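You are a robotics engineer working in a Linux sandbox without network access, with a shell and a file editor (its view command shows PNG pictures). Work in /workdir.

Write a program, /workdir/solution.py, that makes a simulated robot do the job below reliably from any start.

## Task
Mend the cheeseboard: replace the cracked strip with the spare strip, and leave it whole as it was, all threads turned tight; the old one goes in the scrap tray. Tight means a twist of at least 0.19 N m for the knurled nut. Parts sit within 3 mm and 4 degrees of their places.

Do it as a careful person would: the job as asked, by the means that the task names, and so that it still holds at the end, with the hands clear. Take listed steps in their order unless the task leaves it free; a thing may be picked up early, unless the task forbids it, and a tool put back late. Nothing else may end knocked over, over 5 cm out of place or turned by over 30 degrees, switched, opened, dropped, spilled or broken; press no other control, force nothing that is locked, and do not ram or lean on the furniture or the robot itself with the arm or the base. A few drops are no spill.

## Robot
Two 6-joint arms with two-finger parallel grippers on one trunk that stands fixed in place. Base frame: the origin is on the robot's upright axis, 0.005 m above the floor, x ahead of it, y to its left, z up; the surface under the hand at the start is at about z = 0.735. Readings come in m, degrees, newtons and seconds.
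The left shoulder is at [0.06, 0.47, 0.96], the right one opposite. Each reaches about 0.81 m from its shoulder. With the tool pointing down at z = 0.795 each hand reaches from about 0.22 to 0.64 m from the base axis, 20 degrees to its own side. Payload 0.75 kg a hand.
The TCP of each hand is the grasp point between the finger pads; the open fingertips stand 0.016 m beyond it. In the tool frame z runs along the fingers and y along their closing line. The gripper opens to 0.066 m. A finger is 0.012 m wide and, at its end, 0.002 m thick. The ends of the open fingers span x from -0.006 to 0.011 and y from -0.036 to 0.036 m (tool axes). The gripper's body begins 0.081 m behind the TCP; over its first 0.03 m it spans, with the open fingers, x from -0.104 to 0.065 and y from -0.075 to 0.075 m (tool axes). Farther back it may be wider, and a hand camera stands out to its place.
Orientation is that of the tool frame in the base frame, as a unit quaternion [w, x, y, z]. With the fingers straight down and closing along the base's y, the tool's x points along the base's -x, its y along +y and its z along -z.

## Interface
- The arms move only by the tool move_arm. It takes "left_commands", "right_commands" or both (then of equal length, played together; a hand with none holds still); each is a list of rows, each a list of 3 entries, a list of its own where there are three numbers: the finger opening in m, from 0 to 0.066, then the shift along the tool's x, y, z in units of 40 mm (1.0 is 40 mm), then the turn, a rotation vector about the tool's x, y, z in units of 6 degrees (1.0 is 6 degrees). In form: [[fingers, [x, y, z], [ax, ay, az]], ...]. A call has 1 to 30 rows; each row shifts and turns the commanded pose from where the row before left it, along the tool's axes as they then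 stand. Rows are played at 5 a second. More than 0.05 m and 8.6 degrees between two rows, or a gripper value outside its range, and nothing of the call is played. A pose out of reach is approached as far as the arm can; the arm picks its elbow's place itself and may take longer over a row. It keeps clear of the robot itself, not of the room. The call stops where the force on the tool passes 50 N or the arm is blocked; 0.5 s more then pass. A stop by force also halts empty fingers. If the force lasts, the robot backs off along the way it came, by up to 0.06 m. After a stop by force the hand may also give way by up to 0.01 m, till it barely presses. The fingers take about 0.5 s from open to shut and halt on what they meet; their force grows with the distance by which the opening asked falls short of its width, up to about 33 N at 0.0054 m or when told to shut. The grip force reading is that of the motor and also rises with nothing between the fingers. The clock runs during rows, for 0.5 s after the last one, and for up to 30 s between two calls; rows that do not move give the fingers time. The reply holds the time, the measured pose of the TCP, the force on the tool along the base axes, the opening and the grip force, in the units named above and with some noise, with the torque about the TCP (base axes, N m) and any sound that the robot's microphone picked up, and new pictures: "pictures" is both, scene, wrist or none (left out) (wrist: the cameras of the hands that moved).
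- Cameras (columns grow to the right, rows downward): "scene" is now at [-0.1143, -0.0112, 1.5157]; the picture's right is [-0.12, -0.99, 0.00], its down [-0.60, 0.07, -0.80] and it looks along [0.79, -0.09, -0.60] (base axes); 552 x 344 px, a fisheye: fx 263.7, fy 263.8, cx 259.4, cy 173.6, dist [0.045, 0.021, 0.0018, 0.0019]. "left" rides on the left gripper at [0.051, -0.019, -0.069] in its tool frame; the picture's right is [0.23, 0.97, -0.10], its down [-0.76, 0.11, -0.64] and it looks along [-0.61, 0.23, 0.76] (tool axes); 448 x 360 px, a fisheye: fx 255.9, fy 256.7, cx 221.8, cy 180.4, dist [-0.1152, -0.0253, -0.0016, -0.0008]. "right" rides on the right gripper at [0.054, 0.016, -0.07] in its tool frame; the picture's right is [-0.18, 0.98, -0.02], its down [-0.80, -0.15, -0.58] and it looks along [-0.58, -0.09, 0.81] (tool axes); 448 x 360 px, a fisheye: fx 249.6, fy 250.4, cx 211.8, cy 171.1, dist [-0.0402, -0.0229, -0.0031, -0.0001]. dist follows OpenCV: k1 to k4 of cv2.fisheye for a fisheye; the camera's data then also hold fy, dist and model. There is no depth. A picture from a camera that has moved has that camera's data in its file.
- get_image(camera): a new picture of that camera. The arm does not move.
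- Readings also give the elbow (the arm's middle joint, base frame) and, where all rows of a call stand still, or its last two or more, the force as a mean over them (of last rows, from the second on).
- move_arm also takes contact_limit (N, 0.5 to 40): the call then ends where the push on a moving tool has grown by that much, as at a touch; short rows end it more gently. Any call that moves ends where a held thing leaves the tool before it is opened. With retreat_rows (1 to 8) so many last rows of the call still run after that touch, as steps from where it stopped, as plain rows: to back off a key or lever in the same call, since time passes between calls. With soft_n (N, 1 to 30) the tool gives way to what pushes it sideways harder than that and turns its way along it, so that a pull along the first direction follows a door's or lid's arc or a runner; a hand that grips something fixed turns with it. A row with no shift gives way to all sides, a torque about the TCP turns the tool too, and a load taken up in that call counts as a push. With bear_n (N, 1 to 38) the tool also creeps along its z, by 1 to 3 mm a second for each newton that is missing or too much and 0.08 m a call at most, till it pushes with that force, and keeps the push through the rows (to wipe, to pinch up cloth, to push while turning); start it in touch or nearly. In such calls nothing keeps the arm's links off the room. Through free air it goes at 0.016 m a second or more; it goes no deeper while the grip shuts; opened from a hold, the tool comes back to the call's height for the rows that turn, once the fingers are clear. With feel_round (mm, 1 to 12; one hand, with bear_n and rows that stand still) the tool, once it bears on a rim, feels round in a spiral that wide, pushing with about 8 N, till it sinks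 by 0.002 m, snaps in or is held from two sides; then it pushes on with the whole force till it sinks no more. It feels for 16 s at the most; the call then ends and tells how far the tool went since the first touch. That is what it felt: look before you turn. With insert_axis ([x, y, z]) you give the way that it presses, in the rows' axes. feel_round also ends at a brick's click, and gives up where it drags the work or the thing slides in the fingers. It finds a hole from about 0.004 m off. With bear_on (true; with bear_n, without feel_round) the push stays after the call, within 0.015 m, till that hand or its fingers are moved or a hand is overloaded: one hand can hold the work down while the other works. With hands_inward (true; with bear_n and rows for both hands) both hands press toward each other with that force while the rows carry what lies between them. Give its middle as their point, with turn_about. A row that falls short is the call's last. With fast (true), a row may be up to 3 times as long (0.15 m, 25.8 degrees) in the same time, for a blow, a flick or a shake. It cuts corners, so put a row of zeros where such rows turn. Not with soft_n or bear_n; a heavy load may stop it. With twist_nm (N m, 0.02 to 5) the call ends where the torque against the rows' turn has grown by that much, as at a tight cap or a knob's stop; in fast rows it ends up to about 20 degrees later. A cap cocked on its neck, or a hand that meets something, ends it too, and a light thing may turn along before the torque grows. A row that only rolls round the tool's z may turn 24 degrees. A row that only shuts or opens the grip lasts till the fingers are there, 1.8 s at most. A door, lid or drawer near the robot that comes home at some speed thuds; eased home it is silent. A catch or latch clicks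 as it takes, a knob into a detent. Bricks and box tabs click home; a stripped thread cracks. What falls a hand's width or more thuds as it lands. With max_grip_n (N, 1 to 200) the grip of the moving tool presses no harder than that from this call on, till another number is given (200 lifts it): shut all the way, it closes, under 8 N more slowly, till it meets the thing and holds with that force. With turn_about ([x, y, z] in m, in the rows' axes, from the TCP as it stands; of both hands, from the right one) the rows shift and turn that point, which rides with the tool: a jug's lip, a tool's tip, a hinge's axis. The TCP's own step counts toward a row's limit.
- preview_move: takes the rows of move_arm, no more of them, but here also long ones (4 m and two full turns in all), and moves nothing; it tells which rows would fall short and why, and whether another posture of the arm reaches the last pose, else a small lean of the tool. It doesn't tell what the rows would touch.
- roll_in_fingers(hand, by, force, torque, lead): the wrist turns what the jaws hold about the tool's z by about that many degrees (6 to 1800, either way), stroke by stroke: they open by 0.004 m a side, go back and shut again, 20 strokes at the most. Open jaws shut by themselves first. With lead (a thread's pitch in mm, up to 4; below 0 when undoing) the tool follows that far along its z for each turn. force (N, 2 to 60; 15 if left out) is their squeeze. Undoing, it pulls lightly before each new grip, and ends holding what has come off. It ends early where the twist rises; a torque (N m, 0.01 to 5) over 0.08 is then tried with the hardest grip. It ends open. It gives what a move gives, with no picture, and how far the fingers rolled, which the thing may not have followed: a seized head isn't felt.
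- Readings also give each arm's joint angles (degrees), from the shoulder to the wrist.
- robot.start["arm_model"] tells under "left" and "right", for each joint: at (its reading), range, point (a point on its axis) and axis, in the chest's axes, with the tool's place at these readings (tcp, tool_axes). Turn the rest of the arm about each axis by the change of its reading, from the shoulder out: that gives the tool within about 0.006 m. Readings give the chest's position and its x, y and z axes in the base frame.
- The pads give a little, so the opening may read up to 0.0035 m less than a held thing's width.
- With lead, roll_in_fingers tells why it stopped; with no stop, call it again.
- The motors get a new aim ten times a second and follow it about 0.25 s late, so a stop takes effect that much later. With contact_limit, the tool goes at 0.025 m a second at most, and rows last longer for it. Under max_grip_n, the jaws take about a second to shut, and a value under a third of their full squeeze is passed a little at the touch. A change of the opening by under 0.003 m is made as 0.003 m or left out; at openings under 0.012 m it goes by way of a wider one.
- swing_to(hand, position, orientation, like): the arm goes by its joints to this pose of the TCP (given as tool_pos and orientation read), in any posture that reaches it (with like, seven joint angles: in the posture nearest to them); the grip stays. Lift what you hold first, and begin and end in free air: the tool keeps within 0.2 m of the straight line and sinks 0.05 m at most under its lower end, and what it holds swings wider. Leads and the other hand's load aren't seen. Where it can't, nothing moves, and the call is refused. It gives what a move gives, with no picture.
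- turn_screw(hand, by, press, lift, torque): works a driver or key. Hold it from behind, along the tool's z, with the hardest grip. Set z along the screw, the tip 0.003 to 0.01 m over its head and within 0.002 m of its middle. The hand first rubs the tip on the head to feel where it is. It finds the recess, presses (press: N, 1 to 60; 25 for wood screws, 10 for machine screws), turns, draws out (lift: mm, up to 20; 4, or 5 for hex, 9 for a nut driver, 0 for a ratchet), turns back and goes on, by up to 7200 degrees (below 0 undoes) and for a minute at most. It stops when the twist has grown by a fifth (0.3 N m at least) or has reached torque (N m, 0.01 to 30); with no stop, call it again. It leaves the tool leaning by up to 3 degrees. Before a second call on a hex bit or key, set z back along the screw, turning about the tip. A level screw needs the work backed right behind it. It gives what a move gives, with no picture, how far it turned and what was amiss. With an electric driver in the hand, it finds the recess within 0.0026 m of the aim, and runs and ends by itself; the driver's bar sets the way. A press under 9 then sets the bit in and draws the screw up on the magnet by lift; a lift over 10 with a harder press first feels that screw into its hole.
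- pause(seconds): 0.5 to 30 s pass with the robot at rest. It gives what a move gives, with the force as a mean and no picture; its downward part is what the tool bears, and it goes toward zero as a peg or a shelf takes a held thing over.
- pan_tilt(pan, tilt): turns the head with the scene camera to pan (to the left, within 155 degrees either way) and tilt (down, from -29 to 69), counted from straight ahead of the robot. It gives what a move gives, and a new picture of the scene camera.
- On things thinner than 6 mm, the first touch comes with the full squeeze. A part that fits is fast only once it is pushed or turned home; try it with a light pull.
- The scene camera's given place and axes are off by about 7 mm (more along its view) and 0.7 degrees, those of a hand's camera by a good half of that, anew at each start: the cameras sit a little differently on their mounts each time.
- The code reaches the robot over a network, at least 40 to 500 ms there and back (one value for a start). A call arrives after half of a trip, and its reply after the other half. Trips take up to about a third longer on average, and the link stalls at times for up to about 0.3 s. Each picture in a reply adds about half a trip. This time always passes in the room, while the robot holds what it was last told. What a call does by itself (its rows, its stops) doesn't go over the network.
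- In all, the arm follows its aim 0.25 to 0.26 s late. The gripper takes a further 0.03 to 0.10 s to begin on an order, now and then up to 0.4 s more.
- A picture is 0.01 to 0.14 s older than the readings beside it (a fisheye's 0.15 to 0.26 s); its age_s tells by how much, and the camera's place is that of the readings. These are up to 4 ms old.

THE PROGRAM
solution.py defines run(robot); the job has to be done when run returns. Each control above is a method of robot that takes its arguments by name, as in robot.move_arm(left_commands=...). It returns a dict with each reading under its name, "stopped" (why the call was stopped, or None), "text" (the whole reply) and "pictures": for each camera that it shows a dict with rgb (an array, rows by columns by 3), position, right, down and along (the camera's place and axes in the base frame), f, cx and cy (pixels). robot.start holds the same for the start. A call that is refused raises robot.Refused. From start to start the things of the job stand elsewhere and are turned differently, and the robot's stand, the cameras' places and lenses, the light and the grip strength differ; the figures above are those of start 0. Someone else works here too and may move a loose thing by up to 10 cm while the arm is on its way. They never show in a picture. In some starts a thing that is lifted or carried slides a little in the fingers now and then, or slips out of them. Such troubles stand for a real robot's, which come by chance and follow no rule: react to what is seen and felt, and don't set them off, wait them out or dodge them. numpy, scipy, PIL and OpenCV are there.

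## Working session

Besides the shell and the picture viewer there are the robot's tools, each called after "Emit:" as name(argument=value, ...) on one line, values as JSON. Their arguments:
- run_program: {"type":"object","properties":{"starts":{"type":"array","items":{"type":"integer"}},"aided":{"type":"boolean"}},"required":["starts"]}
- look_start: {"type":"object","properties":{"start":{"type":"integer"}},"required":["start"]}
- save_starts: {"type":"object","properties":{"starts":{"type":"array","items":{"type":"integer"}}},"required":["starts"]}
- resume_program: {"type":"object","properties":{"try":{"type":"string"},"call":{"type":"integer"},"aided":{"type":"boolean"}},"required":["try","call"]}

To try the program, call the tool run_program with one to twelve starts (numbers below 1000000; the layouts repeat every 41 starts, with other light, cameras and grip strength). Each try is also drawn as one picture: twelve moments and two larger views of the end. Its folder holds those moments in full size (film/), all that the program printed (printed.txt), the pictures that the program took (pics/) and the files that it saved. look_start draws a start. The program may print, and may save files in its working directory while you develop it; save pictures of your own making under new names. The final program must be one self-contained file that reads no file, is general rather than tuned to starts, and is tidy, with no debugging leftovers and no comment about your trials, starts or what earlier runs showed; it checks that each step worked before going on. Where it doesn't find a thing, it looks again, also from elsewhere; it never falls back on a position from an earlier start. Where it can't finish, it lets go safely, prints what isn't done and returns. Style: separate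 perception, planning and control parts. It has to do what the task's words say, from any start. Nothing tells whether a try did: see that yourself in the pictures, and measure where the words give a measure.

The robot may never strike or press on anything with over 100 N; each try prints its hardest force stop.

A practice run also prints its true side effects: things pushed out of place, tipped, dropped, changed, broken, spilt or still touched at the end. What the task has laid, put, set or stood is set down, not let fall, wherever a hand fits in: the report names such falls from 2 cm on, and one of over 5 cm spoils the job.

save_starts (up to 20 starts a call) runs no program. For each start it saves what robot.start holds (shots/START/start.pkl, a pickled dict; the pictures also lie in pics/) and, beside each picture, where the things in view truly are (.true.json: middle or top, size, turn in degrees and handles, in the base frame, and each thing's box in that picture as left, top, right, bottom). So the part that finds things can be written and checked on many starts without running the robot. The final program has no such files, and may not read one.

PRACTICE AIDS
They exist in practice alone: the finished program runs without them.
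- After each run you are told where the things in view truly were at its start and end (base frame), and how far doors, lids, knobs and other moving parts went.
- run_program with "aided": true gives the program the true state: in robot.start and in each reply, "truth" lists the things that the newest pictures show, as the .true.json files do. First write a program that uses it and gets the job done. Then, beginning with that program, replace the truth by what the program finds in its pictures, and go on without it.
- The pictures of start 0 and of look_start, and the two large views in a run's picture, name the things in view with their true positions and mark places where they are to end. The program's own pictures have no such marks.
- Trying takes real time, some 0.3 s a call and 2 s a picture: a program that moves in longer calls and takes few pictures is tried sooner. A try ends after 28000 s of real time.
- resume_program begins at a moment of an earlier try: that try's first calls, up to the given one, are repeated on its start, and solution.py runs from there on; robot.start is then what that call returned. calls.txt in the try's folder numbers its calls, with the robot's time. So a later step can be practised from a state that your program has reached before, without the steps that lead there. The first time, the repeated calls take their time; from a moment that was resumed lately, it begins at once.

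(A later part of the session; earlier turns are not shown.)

```bash
cd /workdir; sed -n 1,480p src/b_see.py
```

```text
from a_geo import *


# ======================================================================================
# Perception: shapes. All of them share one scale factor, which is estimated.
# ======================================================================================

LENGTH, THICKNESS = 220 * MM, 22 * MM
HEIGHT = {"cracked": 40 * MM, "spare": 40 * MM, "maple": 26 * MM, "handle": 44 * MM,
          "near nut": 15 * MM, "far nut": 15 * MM}
ROD_X, ROD_TOP, ROD_RADIUS = 75 * MM, 204.5 * MM, 3 * MM
NUT_RADIUS, PITCH, THREAD = 12.5 * MM, 1.04 * MM, 6.5 * MM
TIGHT = 0.19
MAT_HALF, MAT_TOP = 140 * MM, 9 * MM
TRAY_HALF, TRAY_RIM = (135 * MM, 60 * MM), 40 * MM
LEVEL = {"board": 194 * MM, "tray": 4 * MM, "cradle": 13 * MM, "mat": MAT_TOP, "bench": 0.0}
# The middle of each part's top in the whole board, whose x runs from the near to the far rod.
SEAT = {"cracked": (0, 0, 124 * MM), "spare": (0, 0, 124 * MM), "maple": (0, 0, 150 * MM),
        "handle": (0, 0, 194 * MM), "near nut": (-ROD_X, 0, 209 * MM), "far nut": (ROD_X, 0, 209 * MM)}
# The ways in which a part can rest: upright, rolled over by quarter turns, or on its end.
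FACES = [turn(x=k * np.pi / 2) for k in range(4)] + [turn(y=np.pi / 2)]
ON_END = 4


def segment(a, b, count):
    a, b = np.array(a, float), np.array(b, float)
    share = (np.arange(count) + 0.7) / (count + 0.4)
    return np.hstack([a + share[:, None] * (b - a), np.tile(unit(b - a), (count, 1))])


def circle(x, z, radius, count):
    a = np.arange(count) * 2 * np.pi / count
    return np.c_[x + radius * np.cos(a), radius * np.sin(a), z + 0 * a, -np.sin(a), np.cos(a), 0 * a]


class Block:
    """A box. Its edges are rows of a point and a direction."""

    def __init__(self, low, high, step=4 * MM):
        self.low, self.high = np.array(low, float), np.array(high, float)
        ends = np.array([self.low, self.high])
        lines = []
        for axis in range(3):
            for corner in ((0, 0, 0), (0, 0, 1), (0, 1, 0), (0, 1, 1)):
                a = ends[np.roll(corner, axis), range(3)]
                span = self.high[axis] - self.low[axis]
                lines.append(segment(a, a + span * np.eye(3)[axis], max(1, int(span / step))))
        self.lines = np.vstack(lines)

    def edges(self, eye):
        return self.lines

    def hides(self, eye, points):
        ray = eye - points + 1e-12
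        t0, t1 = (self.low + 1e-6 - points) / ray, (self.high - 1e-6 - points) / ray
        enter, leave = np.minimum(t0, t1).max(1), np.maximum(t0, t1).min(1)
        return (leave > np.maximum(enter, 0.01)) & (enter < 1)


class Basin(Block):
    """A box that is open on top."""

    def edges(self, eye):
        return self.lines[~super().hides(eye, self.lines[:, :3])]

    def hides(self, eye, points):
        ray = eye - points + 1e-12
        at_rim = points + ray * (self.high[2] - points[:, 2:]) / ray[:, 2:]
        inside = (np.abs(at_rim[:, :2]) < self.high[:2]) & (np.abs(points[:, :2]) < self.high[:2])
        return super().hides(eye, points) & ~inside.all(1)


class Drum:
    """An upright cylinder on the x axis."""

    def __init__(self, x, radius, low, high, count):
        self.x, self.radius, self.low, self.high = x, radius, low, high
        self.rims = [circle(x, z, radius, count) for z in (high, low)]

    def edges(self, eye):
        bearing = np.arctan2(eye[1], eye[0] - self.x)
        opening = np.arccos(min(1, self.radius / np.hypot(eye[1], eye[0] - self.x)))
        lines = self.rims[:1 if unit(eye - (self.x, 0, self.low))[2] > 0.45 else 2]
        for a in (bearing - opening, bearing + opening) if opening > 1 else ():
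            x, y = self.x + self.radius * np.cos(a), self.radius * np.sin(a)
            lines.append(segment((x, y, self.low), (x, y, self.high), int((self.high - self.low) / (4 * MM))))
        return np.vstack(lines)

    def hides(self, eye, points):
        ray, p = eye - points + 1e-12, points[:, :2] - (self.x, 0)
        a, b = (ray[:, :2] ** 2).sum(1), (p * ray[:, :2]).sum(1)
        square = b * b - a * ((p * p).sum(1) - (self.radius - 1e-5) ** 2)
        root = np.sqrt(np.maximum(square, 0))
        t0, t1 = (self.low - points[:, 2]) / ray[:, 2], (self.high - 1e-6 - points[:, 2]) / ray[:, 2]
        enter = np.maximum((-b - root) / a, np.minimum(t0, t1))
        leave = np.minimum((-b + root) / a, np.maximum(t0, t1))
        return (square > 0) & (leave > np.maximum(enter, 0.005)) & (enter < 1)


class Marks:
    """Edges that hide nothing, such as the rim of a bore."""

    def __init__(self, *lines):
        self.lines = np.vstack(lines)

    def edges(self, eye):
        return self.lines

    def hides(self, eye, points):
        return np.zeros(len(points), bool)


class Slot(Marks):
    """The rims of the slot in the handle, which show well only from the side."""

    def __init__(self):
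        half, radius = 37 * MM, 11 * MM
        ends = circle(0, 0, radius, 18)
        ends[:, 0] += half * np.sign(ends[:, 0])
        rim = np.vstack([ends] + [segment((-half, y, 0), (half, y, 0), 18) for y in (-radius, radius)])
        super().__init__(*(rim[:, [0, 2, 1, 3, 5, 4]] + (0, y, -23 * MM, 0, 0, 0) for y in (-THICKNESS / 2, THICKNESS / 2)))

    def edges(self, eye):
        return self.lines if abs(unit(eye)[1]) > 0.8 else self.lines[:0]


def slab(half_x, half_y, low, high, step=4 * MM):
    return Block((-half_x, -half_y, low), (half_x, half_y, high), step)


def shape_of(name):
    """The solids of a thing. Loose parts have their origin on top, the rest on the bench."""
    if name.endswith("nut"):
        return [Drum(0, NUT_RADIUS, -11 * MM, 0, 36), Drum(0, 7.2 * MM, -15 * MM, -11 * MM, 20),
                Marks(*(circle(0, z, 3.25 * MM, 12) for z in (0, -15 * MM)))]
    if name in HEIGHT:
        bores = Marks(*(circle(x, z, 3.9 * MM, 12) for x in (-ROD_X, ROD_X) for z in (0, -HEIGHT[name])))
        return [slab(LENGTH / 2, THICKNESS / 2, -HEIGHT[name], 0), bores] + [Slot()] * (name == "handle")
    if name == "board":
        levels = np.array([14, 44, 58, 84]) * MM
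        return ([slab(LENGTH / 2, THICKNESS / 2, a, b, 6 * MM) for a, b in zip(levels, levels[1:])]
                + [Drum(x, ROD_RADIUS, levels[-1], ROD_TOP - MM, 10) for x in (-ROD_X, ROD_X)])
    if name == "cradle":
        rails = (((-100, 12, 14), (100, 27.3, 32)), ((-100, -27.3, 14), (100, -12, 32)),
                 ((111, -26.3, 14), (124, 26.3, 33)), ((-124, -26.3, 14), (-111, 26.3, 33)))
        return ([slab(130.5 * MM, 58.3 * MM, 2 * MM, 11.5 * MM, 6 * MM)]
                + [Block(np.array(a) * MM, np.array(b) * MM, 12 * MM) for a, b in rails])
    if name == "mat":
        return [slab(MAT_HALF, MAT_HALF, 0, MAT_TOP, 10 * MM)]
    return [Basin(*bounds_of(name), 5 * MM)]


def bounds_of(name):
    """Two corners of a box round a thing."""
    x, y, z = {"board": (LENGTH / 2, THICKNESS / 2, ROD_TOP), "cradle": (131 * MM, 59 * MM, LEVEL["cradle"]),
               "mat": (MAT_HALF, MAT_HALF, MAT_TOP), "tray": (*TRAY_HALF, TRAY_RIM)
               }.get(name, (NUT_RADIUS, NUT_RADIUS, 0) if name.endswith("nut") else (LENGTH / 2, THICKNESS / 2, 0))
    return np.array([(-x, -y, -HEIGHT.get(name, 0)), (x, y, z)])


def size_of(name, face=0):
    """Length, width and height of a part that rests on some face."""
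    return np.abs(FACES[face][:3, :3]) @ np.ptp(bounds_of(name), axis=0)


def lying(name, face, scale):
    """The pose of a resting thing over the point of the ground under its middle."""
    if name not in HEIGHT:
        return np.eye(4)
    return shift(z=size_of(name, face)[2] * scale / 2) @ FACES[face] @ shift(z=HEIGHT[name] * scale / 2)


# Corners of a finger and its slide in the tool's frame, with y counted from half the opening.
FINGER = np.array([[0.8, -0.1, 16], [10.2, -0.1, 16], [10.2, 2.5, 16], [18.6, 19.9, -25], [-23, 6.4, -50],
                   [22, 27, -42], [24, 60, -50], [24, 60, -85], [-28, 8, -85], [-28, 8, -64],
                   [26, 6, -50]]) * MM
OWN_BASE = Block((-0.3, -0.7, 0.74), (0.165, 0.7, 0.835), 1.0)


def finger_corners(opening):
    return [(FINGER + (0, opening / 2, 0)) * (1, sign, 1) for sign in (-1, 1)]


def finger_edges(opening):
    return np.vstack([segment(c[i], c[j], count) for c in finger_corners(opening)
                      for i, j, count in ((0, 4, 20), (0, 1, 3), (2, 3, 16))])


# ======================================================================================
# Perception: pictures
# ======================================================================================

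def sample(image, uv):
    """Values of an image at an array of pixel places."""
    grid = uv.reshape(len(uv), -1, 2).astype(np.float32)
    return cv2.remap(image, grid, None, cv2.INTER_LINEAR).reshape(uv.shape[:-1] + image.shape[2:])


def doubled(normal):
    """Pixel directions with their angle doubled, so that opposite ones are alike."""
    return np.c_[normal[:, 0] ** 2 - normal[:, 1] ** 2, 2 * normal[:, 0] * normal[:, 1]]


def balanced(normal):
    """Weighted edge directions, in which the few short edges of a long thing count for more."""
    wanted = doubled(normal)
    weight = 1 / (np.maximum(wanted @ wanted.T, 0).mean(1) + 0.15)
    return wanted * (weight / weight.sum())[:, None]


class Picture:
    """One fisheye picture with its lens data."""

    def __init__(self, camera, data):
        self.camera, self.rgb = camera, data["rgb"]
        self.focal = np.array([data["f"], data["fy"]])
        self.centre = np.array([data["cx"], data["cy"]])
        self.dist = np.array(data["dist"])
        axes = np.array([data["right"], data["down"], data["along"]]).T
        self.stated = pose(Rotation.from_matrix(axes).as_matrix(), data["position"])
        gain = 200 / max(np.percentile(self.rgb.max(2), 85), 40)
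        self.smooth = cv2.GaussianBlur(self.rgb.astype(np.float32) * np.float32(gain), (0, 0), 0.7)
        lit = (cv2.blur(self.rgb.max(2), (15, 15)) > 10).astype(np.float32)
        self.usable = cv2.erode(lit, np.ones((21, 21)))
        self.usable[:4] = self.usable[-4:] = self.usable[:, :4] = self.usable[:, -4:] = 0

    def project(self, points):
        """Pixel places of points given in the camera's frame."""
        radius = np.hypot(points[..., 0], points[..., 1]) + 1e-12
        angle = np.arctan2(radius, points[..., 2])
        bend = np.polyval([*self.dist[::-1], 1], np.minimum(angle, 1.15) ** 2)
        return points[..., :2] * (angle * bend / radius)[..., None] * self.focal + self.centre

    def shows(self, uv):
        return sample(self.usable, uv) > 0.99

    def rays(self):
        """The line of sight of every second pixel."""
        rows, columns = np.mgrid[0.5:self.rgb.shape[0]:2, 0.5:self.rgb.shape[1]:2]
        flat = (np.dstack([columns, rows]) - self.centre) / self.focal
        angles = np.linspace(0, 1.5, 200)
        radii = angles * np.polyval([*self.dist[::-1], 1], np.minimum(angles, 1.15) ** 2)
        angle = np.interp(np.linalg.norm(flat, axis=2), radii, angles)[..., None]
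        return np.dstack([unit(flat) * np.sin(angle), np.cos(angle)])

    def covered_by(self, solids):
        """A mask of what some solids cover. Each comes with the way from the camera's frame into its own."""
        rays = self.rays()
        mask = np.zeros(rays.shape[:2], np.uint8)
        for back, solid in solids:
            mask |= solid.hides(back[:3, 3], apply(back, 2 * rays.reshape(-1, 3))).reshape(mask.shape)
        return cv2.dilate(cv2.resize(mask, self.usable.shape[::-1]), np.ones((7, 7))) > 0

    def mask_fingers(self, tool_in_camera, opening):
        mask = np.zeros(self.usable.shape, np.uint8)
        share = np.linspace(0, 1, 9)[:, None, None, None]
        for corners in finger_corners(opening):
            for group in ((0, 1, 2, 3, 4, 5, 10), (4, 5, 6, 7, 8, 9, 10)):
                c = corners[list(group)]
                filled = (c[None, :, None] * share + c[None, None] * (1 - share)).reshape(-1, 3)
                uv = self.project(apply(tool_in_camera, filled))
                cv2.fillConvexPoly(mask, cv2.convexHull(uv.round().astype(np.int32)), 1)
        self.usable[cv2.dilate(mask, np.ones((7, 7))) > 0] = 0

    def likeness(self, name, bench):
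        """Where the colour suits a thing, given some pixel places that mostly show the bench.

        The tray is red, wood and brass are warm, and the mat is pale and cooler than the bench.
        """
        red, green, blue = cv2.split(cv2.blur(self.smooth, (3, 3)) + 3)
        if name == "tray":
            return red > 1.7 * green
        if name != "mat":
            return (red > 1.25 * blue) & (red < 2.2 * green)
        warmth = red * red / (green * blue)
        usual = np.percentile(sample(warmth, bench), 65) if len(bench) else 0
        return (warmth < max(0.7 * usual, 1.28)) & (green > 80)

    def edge_field(self):
        """Edge direction at each pixel, as a doubled angle with a length of up to one."""
        gx, gy = (cv2.Sobel(self.smooth, cv2.CV_32F, *d) / 8 for d in ((1, 0), (0, 1)))
        field = np.dstack([(gx * gx - gy * gy).sum(2), 2 * (gx * gy).sum(2)])
        return field * (self.usable / (np.linalg.norm(field, axis=2) + 100))[..., None]

    def warps(self, uv, normal):
        """Smooth shifts of edges by one pixel: the errors that neighbouring edge points have in common."""
        knots = np.mgrid[0:self.rgb.shape[1] + 1:88, 0:self.rgb.shape[0] + 1:86].reshape(2, -1).T
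        shares = unit(np.exp(-((uv[:, None] - knots) ** 2).sum(2) / 88 ** 2))
        return (shares[:, :, None] * normal[:, None]).reshape(len(uv), -1)

    def edges_near(self, uv, normal, reach):
        """Offsets along each normal at which the colour changes most, and the size of that change."""
        steps = np.arange(-reach - 1, reach + 1.01, 0.5)
        line = uv[:, None] + steps[:, None] * normal[:, None]
        along = (normal[:, ::-1] * (1, -1))[:, None]
        profile = np.mean([sample(self.smooth, line + k * along) for k in (-1.5, -0.5, 0.5, 1.5)], axis=0)
        change = np.linalg.norm(profile[:, 2:] - profile[:, :-2], axis=2)
        a, b, c = change[:, :-2], change[:, 1:-1], change[:, 2:]
        peak = (b > a) & (b >= c) & (b > 4) & self.shows(line[:, 2:-2])
        offset = steps[2:-2] + 0.25 * (a - c) / np.minimum(a - 2 * b + c, -1e-6)
        return np.where(peak, offset, 99), np.where(peak, b, 0)


# ======================================================================================
# Perception: the estimate of where everything is
# ======================================================================================

def spread(xy=0.0, z=0.0, tilt=0.0, yaw=0.0):
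    """Standard deviations of a pose, from millimetres and degrees."""
    return np.array([xy * MM, xy * MM, z * MM, tilt * DEG, tilt * DEG, yaw * DEG]) + 1e-7


class Thing:
    """A rigid thing. It hangs from a parent frame by a scaled anchor and a fixed pose."""

    def __init__(self, name, parent, anchor, local):
        self.solids = shape_of(name)
        self.parent, self.anchor, self.local = parent, np.array(anchor, float), local


class Filter:
    """A Kalman filter over the things' poses and the errors of the arms and cameras.

    Each picture is taken in by drawing the things' edges onto the edges found in it.
    """

    WOBBLE = spread(0.7, 0.7, 0.13, 0.1)
    EDGE_NOISE, SHARED_NOISE = 0.8, 0.5

    def __init__(self, start):
        self.mean, self.cov, self.index = np.zeros(0), np.zeros((0, 0)), {}
        self.things, self.links, self.mount, self.q, self.q_seen, self.opening = {}, {}, {}, {}, {}, {}
        self.lost = set()
        self.assume("scale", [1], [0.05])
        self.assume("bench", [0.74], [0.008])
        self.assume("scene lens", np.zeros(6), spread(6, 10, 0.7, 0.7))
        for side in ("left", "right"):
            self.links[side] = Linkage(start, side)
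            self.mount[side] = inverse(read_pose(start, side)) @ Picture(side, start["pictures"][side]).stated
            self.assume(side + " zero", np.zeros(6), np.array([1.5, 1, 1.2, 2.7, 2.5, 2]) * DEG)
            self.assume(side + " sag", np.zeros(6), np.array([1e-4, 0.05, 0.12, 0.4, 0.4, 1e-4]) * DEG)
            self.assume(side + " tool", (-2 * MM, 0, 0), np.full(3, 0.3 * MM))
            self.assume(side + " wobble", np.zeros(6), self.WOBBLE)
            self.assume(side + " lens", np.zeros(6), spread(2.5, 6, 0.3, 0.3))
            self.tie_fingertips(side)
        self.read(start)
        self.q_seen = dict(self.q)

    def __getitem__(self, name):
        return self.mean[self.index[name]]

    @property
    def scale(self):
        return self["scale"][0]

    def assume(self, name, mean, sd):
        """Set a block of the state afresh."""
        if name not in self.index:
            self.index[name] = len(self.mean) + np.arange(len(mean))
            self.mean = np.pad(self.mean, (0, len(mean)))
            self.cov = np.pad(self.cov, (0, len(mean)))
        i = self.index[name]
        self.mean[i] = mean
        self.cov[i] = self.cov[:, i] = 0
        self.loosen(name, sd)

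    def loosen(self, name, sd):
        i = self.index[name]
        self.cov[i, i] += np.square(sd)

    def fade(self, name, kept, sd):
        """Keep a share of what is known of a block of the state, and draw the rest anew."""
        share = np.ones(len(self.mean))
        share[self.index[name]] = kept
        self.mean, self.cov = self.mean * share, self.cov * np.outer(share, share)
        self.loosen(name, sd * np.sqrt(1 - kept ** 2))

    def tie_fingertips(self, side):
        """Whatever the errors of an arm's joints, its fingertips are within millimetres of where they are read."""
        links = self.links[side]
        point = np.array([0.38, links.shoulder[1] / 2, 0.85])
        self.q[side] = links.solve(shift(*point) @ turn(y=np.pi))
        twists = self.twists(side)
        slope = twists[:3] + np.cross(twists[3:].T, point).T
        shared = slope @ self.cov
        self.cov = self.cov - shared.T @ np.linalg.solve(shared @ slope.T + np.eye(3) * (4 * MM) ** 2, shared)

    def put(self, name, parent, local, sd, anchor=(0, 0, 0)):
        self.things[name] = Thing(name, parent, anchor, local)
        self.assume(name, np.zeros(6), sd)
        self.lost.discard(name)

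    def group(self, name):
        """A thing and all that rides on it."""
        return [name] + [rider for other, thing in self.things.items() if thing.parent == name
                         for rider in self.group(other)]

    @property
    def known(self):
        missing = {rider for name in self.lost for rider in self.group(name)}
        return [name for name in self.things if name not in missing]

    def fork(self):
        """A copy on which a guess can be tried."""
        other = copy.copy(self)
        other.__dict__ = {key: copy.copy(value) for key, value in vars(self).items()}
        return other

    def adopt(self, other):
        vars(self).update(vars(other))

    def read(self, reply):
        for side, links in self.links.items():
            self.q[side] = links.solve(read_pose(reply, side))
            self.opening[side] = reply[side + "_grip_width"]

    def tool_at(self, side, q):
        """Where the tool truly is when its joints read q."""
        links = self.links[side]
        true = links.forward(q + self[side + " zero"] + self[side + " sag"] * links.loads(q))
        return true @ shift(*self[side + " tool"]) @ nudge(self[side + " wobble"])

    def joints_for(self, side, T):
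        """The joint readings at which the tool truly is at T."""
        links = self.links[side]
        q = links.solve(T @ inverse(shift(*self[side + " tool"]) @ nudge(self[side + " wobble"]))) - self[side + " zero"]
        return q - self[side + " sag"] * links.loads(q - self[side + " sag"] * links.loads(q))

    def pose(self, name):
        if name == "bench":
            return shift(z=self["bench"][0])
        if name in self.links:
            return self.tool_at(name, self.q[name])
        if name.endswith("lens"):
            camera = name.split()[0]
            holder = self.pose(camera) if camera in self.links else np.eye(4)
            return holder @ self.mount[camera] @ nudge(self[name])
        thing = self.things[name]
        return self.pose(thing.parent) @ shift(*thing.anchor * self.scale) @ thing.local @ nudge(self[name])

    def sized(self, name):
        return self.pose(name) @ np.diag([self.scale] * 3 + [1])

    def blocks_of(self, name):
        if name in self.links:
            return [name + part for part in (" zero", " sag", " tool", " wobble")]
        if name in self.things:
            return [name, "scale"] + self.blocks_of(self.things[name].parent)
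        camera = name.split()[0]
        return [name] + (self.blocks_of(camera) if camera in self.links else [])

    def twists(self, name):
        """How a frame moves with each entry of the state, as twists in the base frame."""
        out, back = np.zeros((6, len(self.mean))), inverse(self.pose(name))
        for i in np.unique(np.concatenate([self.index[b] for b in self.blocks_of(name)])):
            self.mean[i] += 1e-6
            D = self.pose(name) @ back
            self.mean[i] -= 1e-6
            out[:, i] = np.array([*D[:3, 3], D[2, 1], D[0, 2], D[1, 0]]) / 1e-6
        return out

    def outline(self, picture, names):
        """For each named thing, those of its edge points that the picture can show unmixed."""
        lens = self.pose(picture.camera + " lens")
        things = {name: self.things[name] for name in self.known}
        frames = {name: inverse(lens) @ self.sized(name) for name in things}
        backs = {name: np.linalg.inv(T) for name, T in frames.items()}
        edges = [np.vstack([s.edges(backs[name][:3, 3]) for s in thing.solids])
                 for name, thing in things.items()]
        owner = np.repeat(list(things), [len(e) for e in edges])
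        points = np.vstack([apply(T, e[:, :3]) for T, e in zip(frames.values(), edges)])
        ways = unit(np.vstack([e[:, 3:] @ T[:3, :3].T for T, e in zip(frames.values(), edges)]))
        uv = picture.project(points)
        slant = np.linalg.norm(np.cross(ways, unit(points)), axis=1)
        keep = np.flatnonzero(picture.shows(uv) & (points[:, 2] > 0.01) & (slant > 0.25))
        for name, thing in things.items():
            for solid in thing.solids:
                keep = keep[~solid.hides(backs[name][:3, 3], apply(backs[name], points[keep]))]
        points, ways, uv = points[keep], ways[keep], uv[keep]
        along = unit(picture.project(points + 1e-4 * ways) - uv)
```

```bash
cd /workdir; sed -n 481,963p src/b_see.py
```

```text
        i, j = cKDTree(uv).query_pairs(7, output_type="ndarray").T
        gap = uv[j] - uv[i]
        mixed = ((np.abs(gap[:, 0] * along[i, 1] - gap[:, 1] * along[i, 0]) < 2.2)
                 & (np.abs((along[i] * along[j]).sum(1)) > 0.9)
                 & (np.linalg.norm(np.cross(points[j] - points[i], ways[i]), axis=1) > 13 * MM))
        keep = np.delete(keep, np.r_[i[mixed], j[mixed]])
        rows = np.vstack(edges)
        return {name: rows[keep[owner[keep] == name]] for name in names}

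    def drawn(self, picture, outline):
        """Base frame points, pixel places and pixel normals of an outline."""
        back = inverse(self.pose(picture.camera + " lens"))
        points, ways = [], []
        for name, rows in outline.items():
            T = self.pose(name)
            points.append(apply(T, rows[:, :3] * (self.scale if name in self.things else 1)))
            ways.append(rows[:, 3:] @ T[:3, :3].T)
        points, ways = np.vstack(points), np.vstack(ways)
        uv = picture.project(apply(back, points))
        along = unit(picture.project(apply(back, points + 1e-4 * ways)) - uv)
        return points, uv, along[:, ::-1] * (-1, 1)

    def slopes(self, picture, outline):
        """How each outline point moves in the picture with each entry of the state."""
        lens = picture.camera + " lens"
        back, lens_twists = inverse(self.pose(lens)), self.twists(lens)
        points, uv, _ = self.drawn(picture, outline)
        per_metre = np.stack([picture.project(apply(back, points + 1e-6 * e)) - uv for e in np.eye(3)], 2) / 1e-6
        per_twist = np.concatenate([per_metre, np.cross(points[:, None], per_metre)], 2)
        out, first = [], 0
        for name, rows in outline.items():
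            own = slice(first, first + len(rows))
            first += len(rows)
            out.append(per_twist[own] @ (self.twists(name) - lens_twists))
            if name in self.things:
                growth = rows[:, :3] @ self.pose(name)[:3, :3].T
                out[-1][:, :, self.index["scale"][0]] += (per_metre[own] * growth[:, None]).sum(2)
        return np.vstack(out)

    def root(self):
        """A matrix that turns unit normal draws into likely errors of the state."""
        values, vectors = np.linalg.eigh(self.cov)
        return (vectors * np.sqrt(np.maximum(values, 0)))[:, values > 1e-13]

    def rough_fit(self, picture, outline, root, wide):
        """Search the likely errors at random for the one that lays the outline on most edges."""
        _, uv, normal = self.drawn(picture, outline)
        moves = self.slopes(picture, outline) @ root
        some = slice(None, None, max(1, len(uv) // 160))
        uv, normal, moves = uv[some], normal[some], moves[some]
        _, sizes, modes = np.linalg.svd(np.einsum("nk,nkm->nm", normal, moves), full_matrices=False)
        sizes = sizes / np.sqrt(len(uv))
        if sizes[0] < 1.5:
            return np.zeros(root.shape[1])
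        modes, sizes = modes[sizes > 0.5], sizes[sizes > 0.5]
        moves = (moves @ modes.T).reshape(-1, len(modes))
        wanted = doubled(normal).ravel()
        field = picture.edge_field()
        fields = [cv2.GaussianBlur(field, (0, 0), b) * b for b in np.geomspace(np.clip(sizes[0] / 3, 1, 4), 1, 9)]
        random, results = np.random.default_rng(0), []
        for wide in (False, True, True, True) if wide else (False,):
            middle, cov = np.zeros(len(modes)), np.diag(np.where(wide, 1.5, np.minimum(1.5, (2 / sizes) ** 2)))
            for blurred in fields if wide else fields[-4:]:
                draws = random.multivariate_normal(middle, cov, 700)
                found = sample(blurred, uv + (draws @ moves.T).reshape(len(draws), -1, 2))
                score = found.reshape(len(draws), -1) @ wanted / len(uv) - 0.003 * (draws ** 2).sum(1)
                best = draws[np.argsort(-score)[:30]]
                middle, cov = best.mean(0), np.atleast_2d(np.cov(best.T)) * 1.4
            results.append((score.max(), middle))
        return max(results, key=lambda r: r[0])[1] @ modes

    def fit(self, picture, outline_of, wide=True):
        """Update the state from one picture."""
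        prior, root = self.mean.copy(), self.root()
        outline = outline_of()
        if sum(map(len, outline.values())) < 10:
            return
        error, count = self.rough_fit(picture, outline, root, wide), root.shape[1]
        for gates in ((4, 4, 3, 3, 2, 2), (2, 1.5, 1.5, 1.2, 1.2)):
            self.mean = prior + root @ error
            outline = max(outline_of(), outline, key=lambda o: sum(map(len, o.values())) >= 10)
            _, uv, normal = self.drawn(picture, outline)
            slope = np.einsum("nk,nkm->nm", normal, self.slopes(picture, outline)) @ root
            slope = np.hstack([slope, self.SHARED_NOISE * picture.warps(uv, normal)])
            offsets, sizes = picture.edges_near(uv, normal, 2 * gates[0])
            origin = error = np.pad(error, (0, slope.shape[1] - count))
            rows = np.arange(len(uv))
            for gate in gates:
                miss = offsets - (slope @ (error - origin))[:, None]
                choice = (np.sqrt(sizes) * np.exp(-0.5 * (miss / gate) ** 2)).argmax(1)
                miss, size = miss[rows, choice], sizes[rows, choice]
                weight = size ** 2 / (size ** 2 + 100) / (1 + (miss / (0.6 * gate)) ** 2) ** 2 / self.EDGE_NOISE ** 2
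                stiffness = slope.T * weight @ slope + np.eye(len(error))
                error = error + np.linalg.solve(stiffness, slope.T * weight @ miss - error)
            error = error[:count]
        self.mean = prior + root @ error
        self.cov = root @ np.linalg.inv(stiffness)[:count, :count] @ root.T

    def fit_fingers(self, picture):
        """Find how a hand's camera sits from the outline of its own fingers."""
        side = picture.camera
        rows = finger_edges(self.opening[side])

        def outline_of():
            return {side: rows[picture.shows(self.drawn(picture, {side: rows})[1])]}

        self.fit(picture, outline_of)

    def admit(self, picture):
        """Make a new picture ready for use."""
        camera = picture.camera
        if camera in self.links:
            self.fade_wobble(camera)
            picture.mask_fingers(inverse(self.pose(camera + " lens")) @ self.pose(camera), self.opening[camera])
        else:
            self.mount[camera] = picture.stated
        picture.usable[picture.covered_by([(self.pose(camera + " lens"), OWN_BASE)])] = 0

    def fade_wobble(self, side):
        """An arm's unexplained error is renewed as the arm travels."""
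        kept = np.exp(-np.linalg.norm(self.q[side] - self.q_seen[side]) / 1.0 - 0.01)
        self.fade(side + " wobble", kept, self.WOBBLE)
        self.loosen(side + " zero", np.full(6, 0.05 * DEG) * np.sqrt(1 - kept ** 2))
        self.q_seen[side] = self.q[side]

    def observe(self, picture, names=None, wide=True):
        if self.known:
            self.fit(picture, lambda: self.outline(picture, names or self.known), wide)

    def support(self, picture, name, least=25):
        """How well a picture bears out the edges of a thing and its riders, up to one; nan if too few are in view."""
        outline = self.outline(picture, self.group(name))
        if sum(map(len, outline.values())) < least:
            return np.nan
        _, uv, normal = self.drawn(picture, outline)
        found = sample(picture.edge_field(), uv[:, None] + np.array([-0.7, 0, 0.7])[:, None] * normal[:, None])
        return (found.mean(1) * balanced(normal)).sum()


class World(Filter):
    """The bench with the things of the job, and the search for those whose place isn't known."""

    LOOSE = "tray", "cradle", "spare", "mat"
    TILE = 0.16
    SLIDE = np.array([0.3 * MM, 0.05 * MM, 1 * MM, 0.15 * DEG, 1 * DEG, 0.2 * DEG])
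    PLAY, LEAN = spread(0.8, 0.2, 0.02, 0.35), np.array([0, 0, 0, 0.5 * DEG, 0, 0])
    SURE, FAIR, LEAST, POOR = 0.48, 0.4, 0.34, 0.22

    def __init__(self, start):
        super().__init__(start)
        for name in self.LOOSE:
            self.put(name, "bench", turn(z=-np.pi / 2), spread())
        self.put("board", "cradle", np.eye(4), spread(0.3, 0.2, 0.05, 0.1))
        for name in ("cracked", "maple", "handle", "near nut", "far nut"):
            self.put(name, "board", np.eye(4), spread(0.2, 0.5 if name.endswith("nut") else 0.2, 0, 0.1), SEAT[name])
        self.lost, self.upset, self.trusted, self.mistaken = set(self.LOOSE), set(), set(), []

    def seat(self, name):
        return self.pose("board") @ shift(*np.array(SEAT[name]) * self.scale)

    def off_seat(self, name):
        return (inverse(self.seat(name)) @ self.pose(name))[:3, 3]

    def middle(self, name):
        return apply(self.pose(name), bounds_of(name).mean(0) * self.scale)

    def distance(self, name, point):
        """The level distance from a thing's middle to a point."""
        return np.linalg.norm((self.middle(name) - point)[:2])

    def face(self, name):
        return int(np.argmax(np.array(FACES)[:, 2, :3] @ self.pose(name)[2, :3]))

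    def place(self, name):
        face = self.face(name)
        return self.middle(name), heading(self.pose(name) @ FACES[face].T), face

    def ground(self, point):
        """What lies under a point."""
        for name in LEVEL:
            if name == "bench" or np.all(
                    np.abs(apply(inverse(self.pose(name)), point)[:2]) < bounds_of(name)[1, :2] * self.scale):
                return name

    def is_fitted(self, name):
        return self.things[name].parent == "board"

    def loose_parts(self):
        return [name for name in HEIGHT if self.things[name].parent == "bench"]

    def overlap(self, name):
        """How far a part has to rise from its seat to leave the rods."""
        return (ROD_TOP - SEAT[name][2] + HEIGHT[name]) * self.scale

    def lay(self, name, point, yaw, face, sd):
        """Note that a thing rests with its middle over a point. Its x axis is taken to point rightward."""
        level = LEVEL[self.ground(point)] if name in HEIGHT else 0.0
        if np.sin(yaw) > 0 and face != ON_END:
            yaw, face = yaw + np.pi, -face % 4
        self.put(name, "bench", shift(*point[:2]) @ turn(z=yaw) @ lying(name, face, self.scale),
                 (sd.reshape(2, 3) @ np.abs(FACES[face][:3, :3])).ravel(), (0, 0, level))

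    def put_on_rods(self, name, rise=0.0):
        sd = spread(0.1, 0.5) if name.endswith("nut") else spread(0.6, 0.3, 0.05, 0.4)
        self.put(name, "board", shift(z=np.clip(rise, 0, THREAD * self.scale)), sd, SEAT[name])

    def lose(self, name, last=None):
        """Note that all that is known of a thing is roughly where it was."""
        self.lay(name, *(last or self).place(name), spread(15, 0, 0, 4))
        self.lost.add(name)

    def miss(self, name):
        """Note that a thing is not where it was left. A part may then also have toppled."""
        self.lose(name)
        self.upset |= HEIGHT.keys() & {name}

    def is_on_rods(self, name, margin):
        """Whether a part is in line with the rods and at most that far above their ends."""
        x, y, z = self.off_seat(name)
        return np.hypot(x, y) < 8 * MM and z < self.overlap(name) + margin

    def drop(self, name):
        """Note that a part has left the fingers. One that the rods still guide falls back into its seat."""
        if self.is_on_rods(name, -2 * MM):
            self.put_on_rods(name, self.off_seat(name)[2] * name.endswith("nut"))
        else:
            self.miss(name)

    def is_buried(self, name):
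        """Whether a part's place runs through another thing."""
        low, high = bounds_of(name)
        core = apply(self.sized(name), Block(low + 5 * MM, high - 5 * MM).lines[:, :3])
        others = [] if self.is_fitted(name) else set(self.known) - {name, "mat", "tray"}
        inside = {other: apply(np.linalg.inv(self.sized(other)), core) for other in others}
        return any(solid.hides(points + 0.1 * MM, points).any()
                   for other, points in inside.items() for solid in self.things[other].solids)

    def is_bare(self, picture, name):
        """Whether a picture shows the colour of the mat where a part should be."""
        low, high = bounds_of(name)
        back = inverse(self.pose(picture.camera + " lens"))
        part = picture.project(apply(back @ self.sized(name), Block(low + 5 * MM, high - 5 * MM).lines[:, :3]))
        mat = picture.project(apply(back @ self.sized("mat"), np.mgrid[-13:14, -13:14, 1:2].reshape(3, -1).T * 10 * MM))
        part, mat = (sample(picture.smooth + 3, uv)[picture.shows(uv)] for uv in (part, mat))
        if self.ground(self.middle(name)) != "mat" or len(mat) < 100 or not len(part):
            return False
        warmth = mat[:, 0] / mat[:, 1]
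        usual = np.median(mat[warmth <= np.median(warmth)], axis=0)
        return np.mean((unit(part) @ unit(usual) > np.cos(3 * DEG)) & (part[:, 1] < 1.3 * usual[1])) > 0.35

    def is_false(self, picture, name):
        """Whether a part cannot be where its edges seem to be."""
        if name.endswith("nut") and any(self.distance(name, point) < 8 * MM for point in self.mistaken):
            return True
        return name in HEIGHT and (self.is_buried(name) or self.is_bare(picture, name))

    def template(self, name, eye):
        """The edges of a thing and its riders that show from a point in its frame."""
        frames = {rider: inverse(self.pose(name)) @ self.sized(rider) for rider in self.group(name)}
        solids = [(T, np.linalg.inv(T), solid) for rider, T in frames.items() for solid in self.things[rider].solids]
        edges = [(T, solid.edges(apply(back, eye))) for T, back, solid in solids]
        rows = np.vstack([np.hstack([apply(T, e[:, :3]), e[:, 3:] @ T[:3, :3].T]) for T, e in edges])
        rows = rows[::1 + len(rows) // 330]
        for _, back, solid in solids:
            rows = rows[~solid.hides(apply(back, eye), apply(back, rows[:, :3]))]
        return rows

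    def colour_map(self, picture, name):
        """How well each pixel suits a thing's colour, and which pixels no other part covers."""
        back = inverse(self.pose(picture.camera + " lens"))
        free = ~picture.covered_by((np.linalg.inv(back @ self.sized(other)), solid) for other in self.known
                                   if other in (*HEIGHT, "board") for solid in self.things[other].solids)
        bench = picture.project(apply(back @ self.pose("bench"), np.mgrid[0.25:0.6:0.02, -0.3:0.6:0.02, :1].reshape(3, -1).T))
        suits = picture.likeness(name, bench[picture.shows(bench)])
        return np.where(free * picture.usable, suits, 0.5).astype(np.float32), free

    def candidates(self, picture, name, face, tiles):
        """Places at which a thing's edges and colour suit the picture, the best first, with the colour's share."""
        back, blur = inverse(self.pose(picture.camera + " lens")), 1.5 if picture.camera == "scene" else 2.5
        colours, free = self.colour_map(picture, name)
        field = cv2.GaussianBlur(picture.edge_field() * free[..., None], (0, 0), blur) * blur
        span, found = 45 if name in ("cradle", "mat") else 90, []
        for tile in tiles:
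            middle = np.array([*tile, self["bench"][0] + (MAT_TOP / 2 if name in HEIGHT else 0)])
            step = 1.3 * blur * np.linalg.norm(apply(back, middle)) / picture.focal[0]
            grid = np.arange(-self.TILE / 2, self.TILE / 2, max(step, 3 * MM))
            shifts = np.array(list(itertools.product(grid, grid, [0])))
            moves = (shifts @ back[:3, :3].T)[:, None]
            for yaw in (np.arange(-span, span, (15 if face else 180) if name.endswith("nut") else 3) - 89) * DEG:
                T = back @ shift(*middle) @ turn(z=yaw) @ lying(name, face, self.scale)
                rows = self.template(name, inverse(T)[:3, 3])
                points = apply(T, rows[:, :3])
                inner = 0.85 * points[::1 + len(points) // 24] + 0.15 * points.mean(0)
                colour = sample(colours, picture.project(inner + moves)).mean(1)
                some = np.flatnonzero(colour > (0.55 if name in ("mat", "tray") else 0.3))
                if len(some):
                    along = unit(picture.project(points + 1e-4 * rows[:, 3:] @ T[:3, :3].T) - picture.project(points))
                    edges = sample(field, picture.project(points + moves[some])).reshape(len(some), -1)
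                    weight = colour[some] ** (2 if name == "mat" else 0.5)
                    score = edges @ balanced(along[:, ::-1] * (-1, 1)).ravel() * weight
                    best = score.argmax()
                    found.append((score[best], weight[best], middle + shifts[some[best]], yaw, face))
        found.sort(key=lambda entry: -entry[0])
        return [entry[1:] for entry in found[:5] if entry[0] > 0.75 * found[0][0]]

    def guesses(self, picture, name, tiles):
        """Copies of the estimate with a lost thing in one likely place each, and how much each is favoured."""
        upset, nut = name in self.upset, name.endswith("nut")
        if upset and self.is_on_rods(name, 0):
            trial = self.fork()
            trial.put_on_rods(name, THREAD * nut)
            yield trial, 1.0
        places = [place for face in range((4 if nut else 2) if upset else 1)
                  for place in self.candidates(picture, name, face, tiles)]
        most = max((place[0] for place in places), default=1.0)
        if picture.camera != "scene":
            places.append((0.9 * most, *self.place(name)))
        if picture.camera != "scene" and nut:
            places += [(0.9 * most, apply(self.sized("board"), (x * MM, 0, 0)), 0, 0) for x in (-99, -50, -25, 0, 25, 50, 99)]
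        sd = spread(10, 3, 2 if upset else 1, 8 if nut else 2) if name in HEIGHT else spread(20, 0, 0, 3)
        for weight, point, yaw, face in places:
            trial = self.fork()
            trial.lay(name, point, yaw, face, sd)
            yield trial, weight / most * (1 - 0.05 * bool(face) - 0.5 * upset * self.distance(name, point))

    def find(self, picture, name, tiles, needed):
        """Search some tiles of the bench for a lost thing; give the best score and the estimate that has it."""
        best, nut = (0.0, None), name.endswith("nut")
        for trial, favour in self.guesses(picture, name, tiles):
            trial.observe(picture, trial.group(name), wide=picture.camera != "scene")
            in_view = picture.shows(trial.drawn(picture, {name: Block(*bounds_of(name)).lines})[1]).mean()
            support = trial.support(picture, name) * min(1, 2 * in_view)
            if support > needed - 0.08 * nut and support * favour > best[0] and not trial.is_false(picture, name):
                best = support * favour, trial
        return best

    def spot(self, picture, needed):
        """Search a picture of the whole bench for the lost things; tell which ones now have a rough place.

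        The mat hardly shows from so far away, so it is taken to be somewhere under the spare strip.
        """
        trial = self.fork()
        trial.admit(picture)
        trial.observe(picture)
        tiles = list(itertools.product(np.arange(0.27, 0.65, self.TILE), np.arange(-0.42, 0.6, self.TILE)))
        for name in [name for name in self.things if name in self.lost - {"mat"}]:
            trial = trial.find(picture, name, tiles, needed)[1] or trial
        if "mat" in self.lost and "spare" in self.lost - trial.lost:
            trial.lay("mat", *trial.place("spare")[:2], 0, spread())
        spotted = self.lost - trial.lost
        for name in [name for name in self.things if name in spotted]:
            self.lose(name, trial)
        return spotted

    def doubt_neighbours(self, picture, name):
        """A part that has moved may have pushed others. Give all the parts near it that are not in their places."""
        trial = self.fork()
        trial.observe(picture)
        near = [other for other in self.loose_parts() if self.distance(other, self.middle(name)) < 0.22]
        for other in near:
            if other not in self.lost and trial.support(picture, other) < self.FAIR:
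                self.miss(other)
        return [other for other in near if other in self.lost]

    def search(self, picture, name, needed):
        """Search a hand's picture for a lost thing round its last place; tell whether it was found."""
        self.admit(picture)
        last = {other: self.middle(other) for other in (self.doubt_neighbours(picture, name) if name in self.upset else [name])}
        tiles = np.array(list(itertools.product((-0.5, 0.5), repeat=2))) * self.TILE
        while finds := [self.find(picture, other, last[other][:2] + tiles, needed) for other in last if other in self.lost]:
            _, trial = max(finds, key=lambda found: found[0])
            if trial is None:
                break
            self.adopt(trial)
        self.trusted |= {other for other in last.keys() - self.lost if self.distance(other, last[other]) < 5 * MM}
        return name not in self.lost

    def needs_close_look(self, name):
        """Whether a part has been found again, but from too far away to tell which way up it is."""
        return name in self.upset - self.lost and (name.endswith("nut") or name == "handle" and self.face(name) % 2)

    def try_face(self, name, sights, face, yaw, lean=0.0):
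        """Fit a part in one way of resting to some readings with close pictures; give a rank, the support and the fit.

        A nut that is upside down also has the edges of an upright one, so that face is given a lead.
        A leaning one is freer to suit any edges, so it has to do better.
        """
        trial, supports = self.fork(), []
        sd = spread(5, 3, 12, 1) if lean else spread(4, 1, 1, 15 if name.endswith("nut") else 2)
        trial.lay(name, self.middle(name), yaw, face, sd)
        trial.mean[trial.index[name][3]] = lean
        for reply, picture in sights:
            trial.read(reply)
            trial.admit(picture)
            trial.observe(picture, [other for other in trial.known if other != name])
            trial.observe(picture, [name])
            supports.append(trial.support(picture, name))
        self.dbg(face, yaw, supports, trial, name)
        support = np.nan_to_num(supports, nan=self.POOR).mean() - 0.08 * bool(lean)
        return support + 0.1 * (face == 2), support, trial

    def tell_face(self, name, sights):
        """Find how a part rests from close pictures; tell whether they show it at all."""
        nut, yaw = name.endswith("nut"), self.place(name)[1]
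        ways = [(0, 0), (2, 0), *((1, k * 30 * DEG) for k in range(12))] if nut else [(1, yaw), (3, yaw)]
        results = [self.try_face(name, sights, *way) for way in ways]
        if nut and max(result[1] for result in results) < self.SURE:
            leaning = itertools.product((0, 2), np.arange(0, 180, 45) * DEG, (-35 * DEG, 35 * DEG))
            results += [self.try_face(name, sights, *way) for way in leaning]
        _, support, trial = max(results, key=lambda result: result[0])
        if support < self.LEAST:
            self.mistaken.append(self.middle(name))
            return False
        self.adopt(trial)
        self.upset.discard(name)
        self.trusted.add(name)
        return True

    def drift(self):
        """Allow for the small shifts that any loose thing may have made since the last picture."""
        self.loosen("scale", [0.0005])
        self.loosen("bench", [0.1 * MM])
        for name, thing in self.things.items():
            if thing.parent == "bench":
                self.loosen(name, spread(0.3, 0, 0, 0.07))
            elif thing.parent in self.links:
                self.loosen(name, self.SLIDE)

    def jog_board(self):
        """Allow for the board's play in the cradle."""
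        self.fade("board", 0.87, self.PLAY)

    def likeliest(self, picture, held):
        """The estimate after a picture, with a larger slide of the held part if that explains it better."""
        plain = self.fork()
        if held and self.is_on_rods(held, 0):
            plain.loosen("board", self.LEAN)
        slid = plain.fork()
        plain.observe(picture)
        if held is None:
            return plain
        slid.loosen(held, 5 * self.SLIDE)
        slid.observe(picture, [held])
        slid.observe(picture)
        return slid if slid.support(picture, held) > plain.support(picture, held) + 0.05 else plain

    def rise_under_pull(self, picture, name):
        """How far a held nut is above its seat, in a picture in which the board may hang from it."""
        trial = self.fork()
        trial.loosen("board", spread(0.7, 4, 1.3, 0.3))
        trial.admit(picture)
        trial.observe(picture)
        return trial.off_seat(name)[2]

    def is_borne_out(self, picture, name, needed):
        """Whether a picture shows a thing in its place or, as is then noted, just beside it."""
        if not self.support(picture, name, 45) < needed:
            return True
        trial = self.fork()
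        trial.lay(name, *self.place(name), spread(4, 2, 0.5, 1.5) if name in HEIGHT else spread(4, 0, 0, 1.5))
        trial.observe(picture, trial.group(name))
        if trial.support(picture, name) > max(self.SURE, self.support(picture, name) + 0.1):
            self.adopt(trial)
            return True
        return name in self.trusted

    def take_in(self, picture, held, targets=None):
        """Take in a hand's picture.

        Given a list of targets, make sure that these are in their places and nothing near by is plainly gone.
        """
        self.admit(picture)
        self.drift()
        trial, hand = self.likeliest(picture, held), self.pose(picture.camera)[:3, 3]
        near = [name for name in self.known if targets is not None and self.things[name].parent == "bench"
                and (name in targets or self.distance(name, hand) < 0.16)]
        gone = [name for name in near if not trial.is_borne_out(picture, name, self.SURE if name in targets else self.POOR)]
        for name in gone:
            self.miss(name)
        if gone:
            raise Trouble(f"the {gone[0]} is not seen in its place")
        self.adopt(trial)
        self.fade("board", 1.0 * (self.LEAN == 0), 0)
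```

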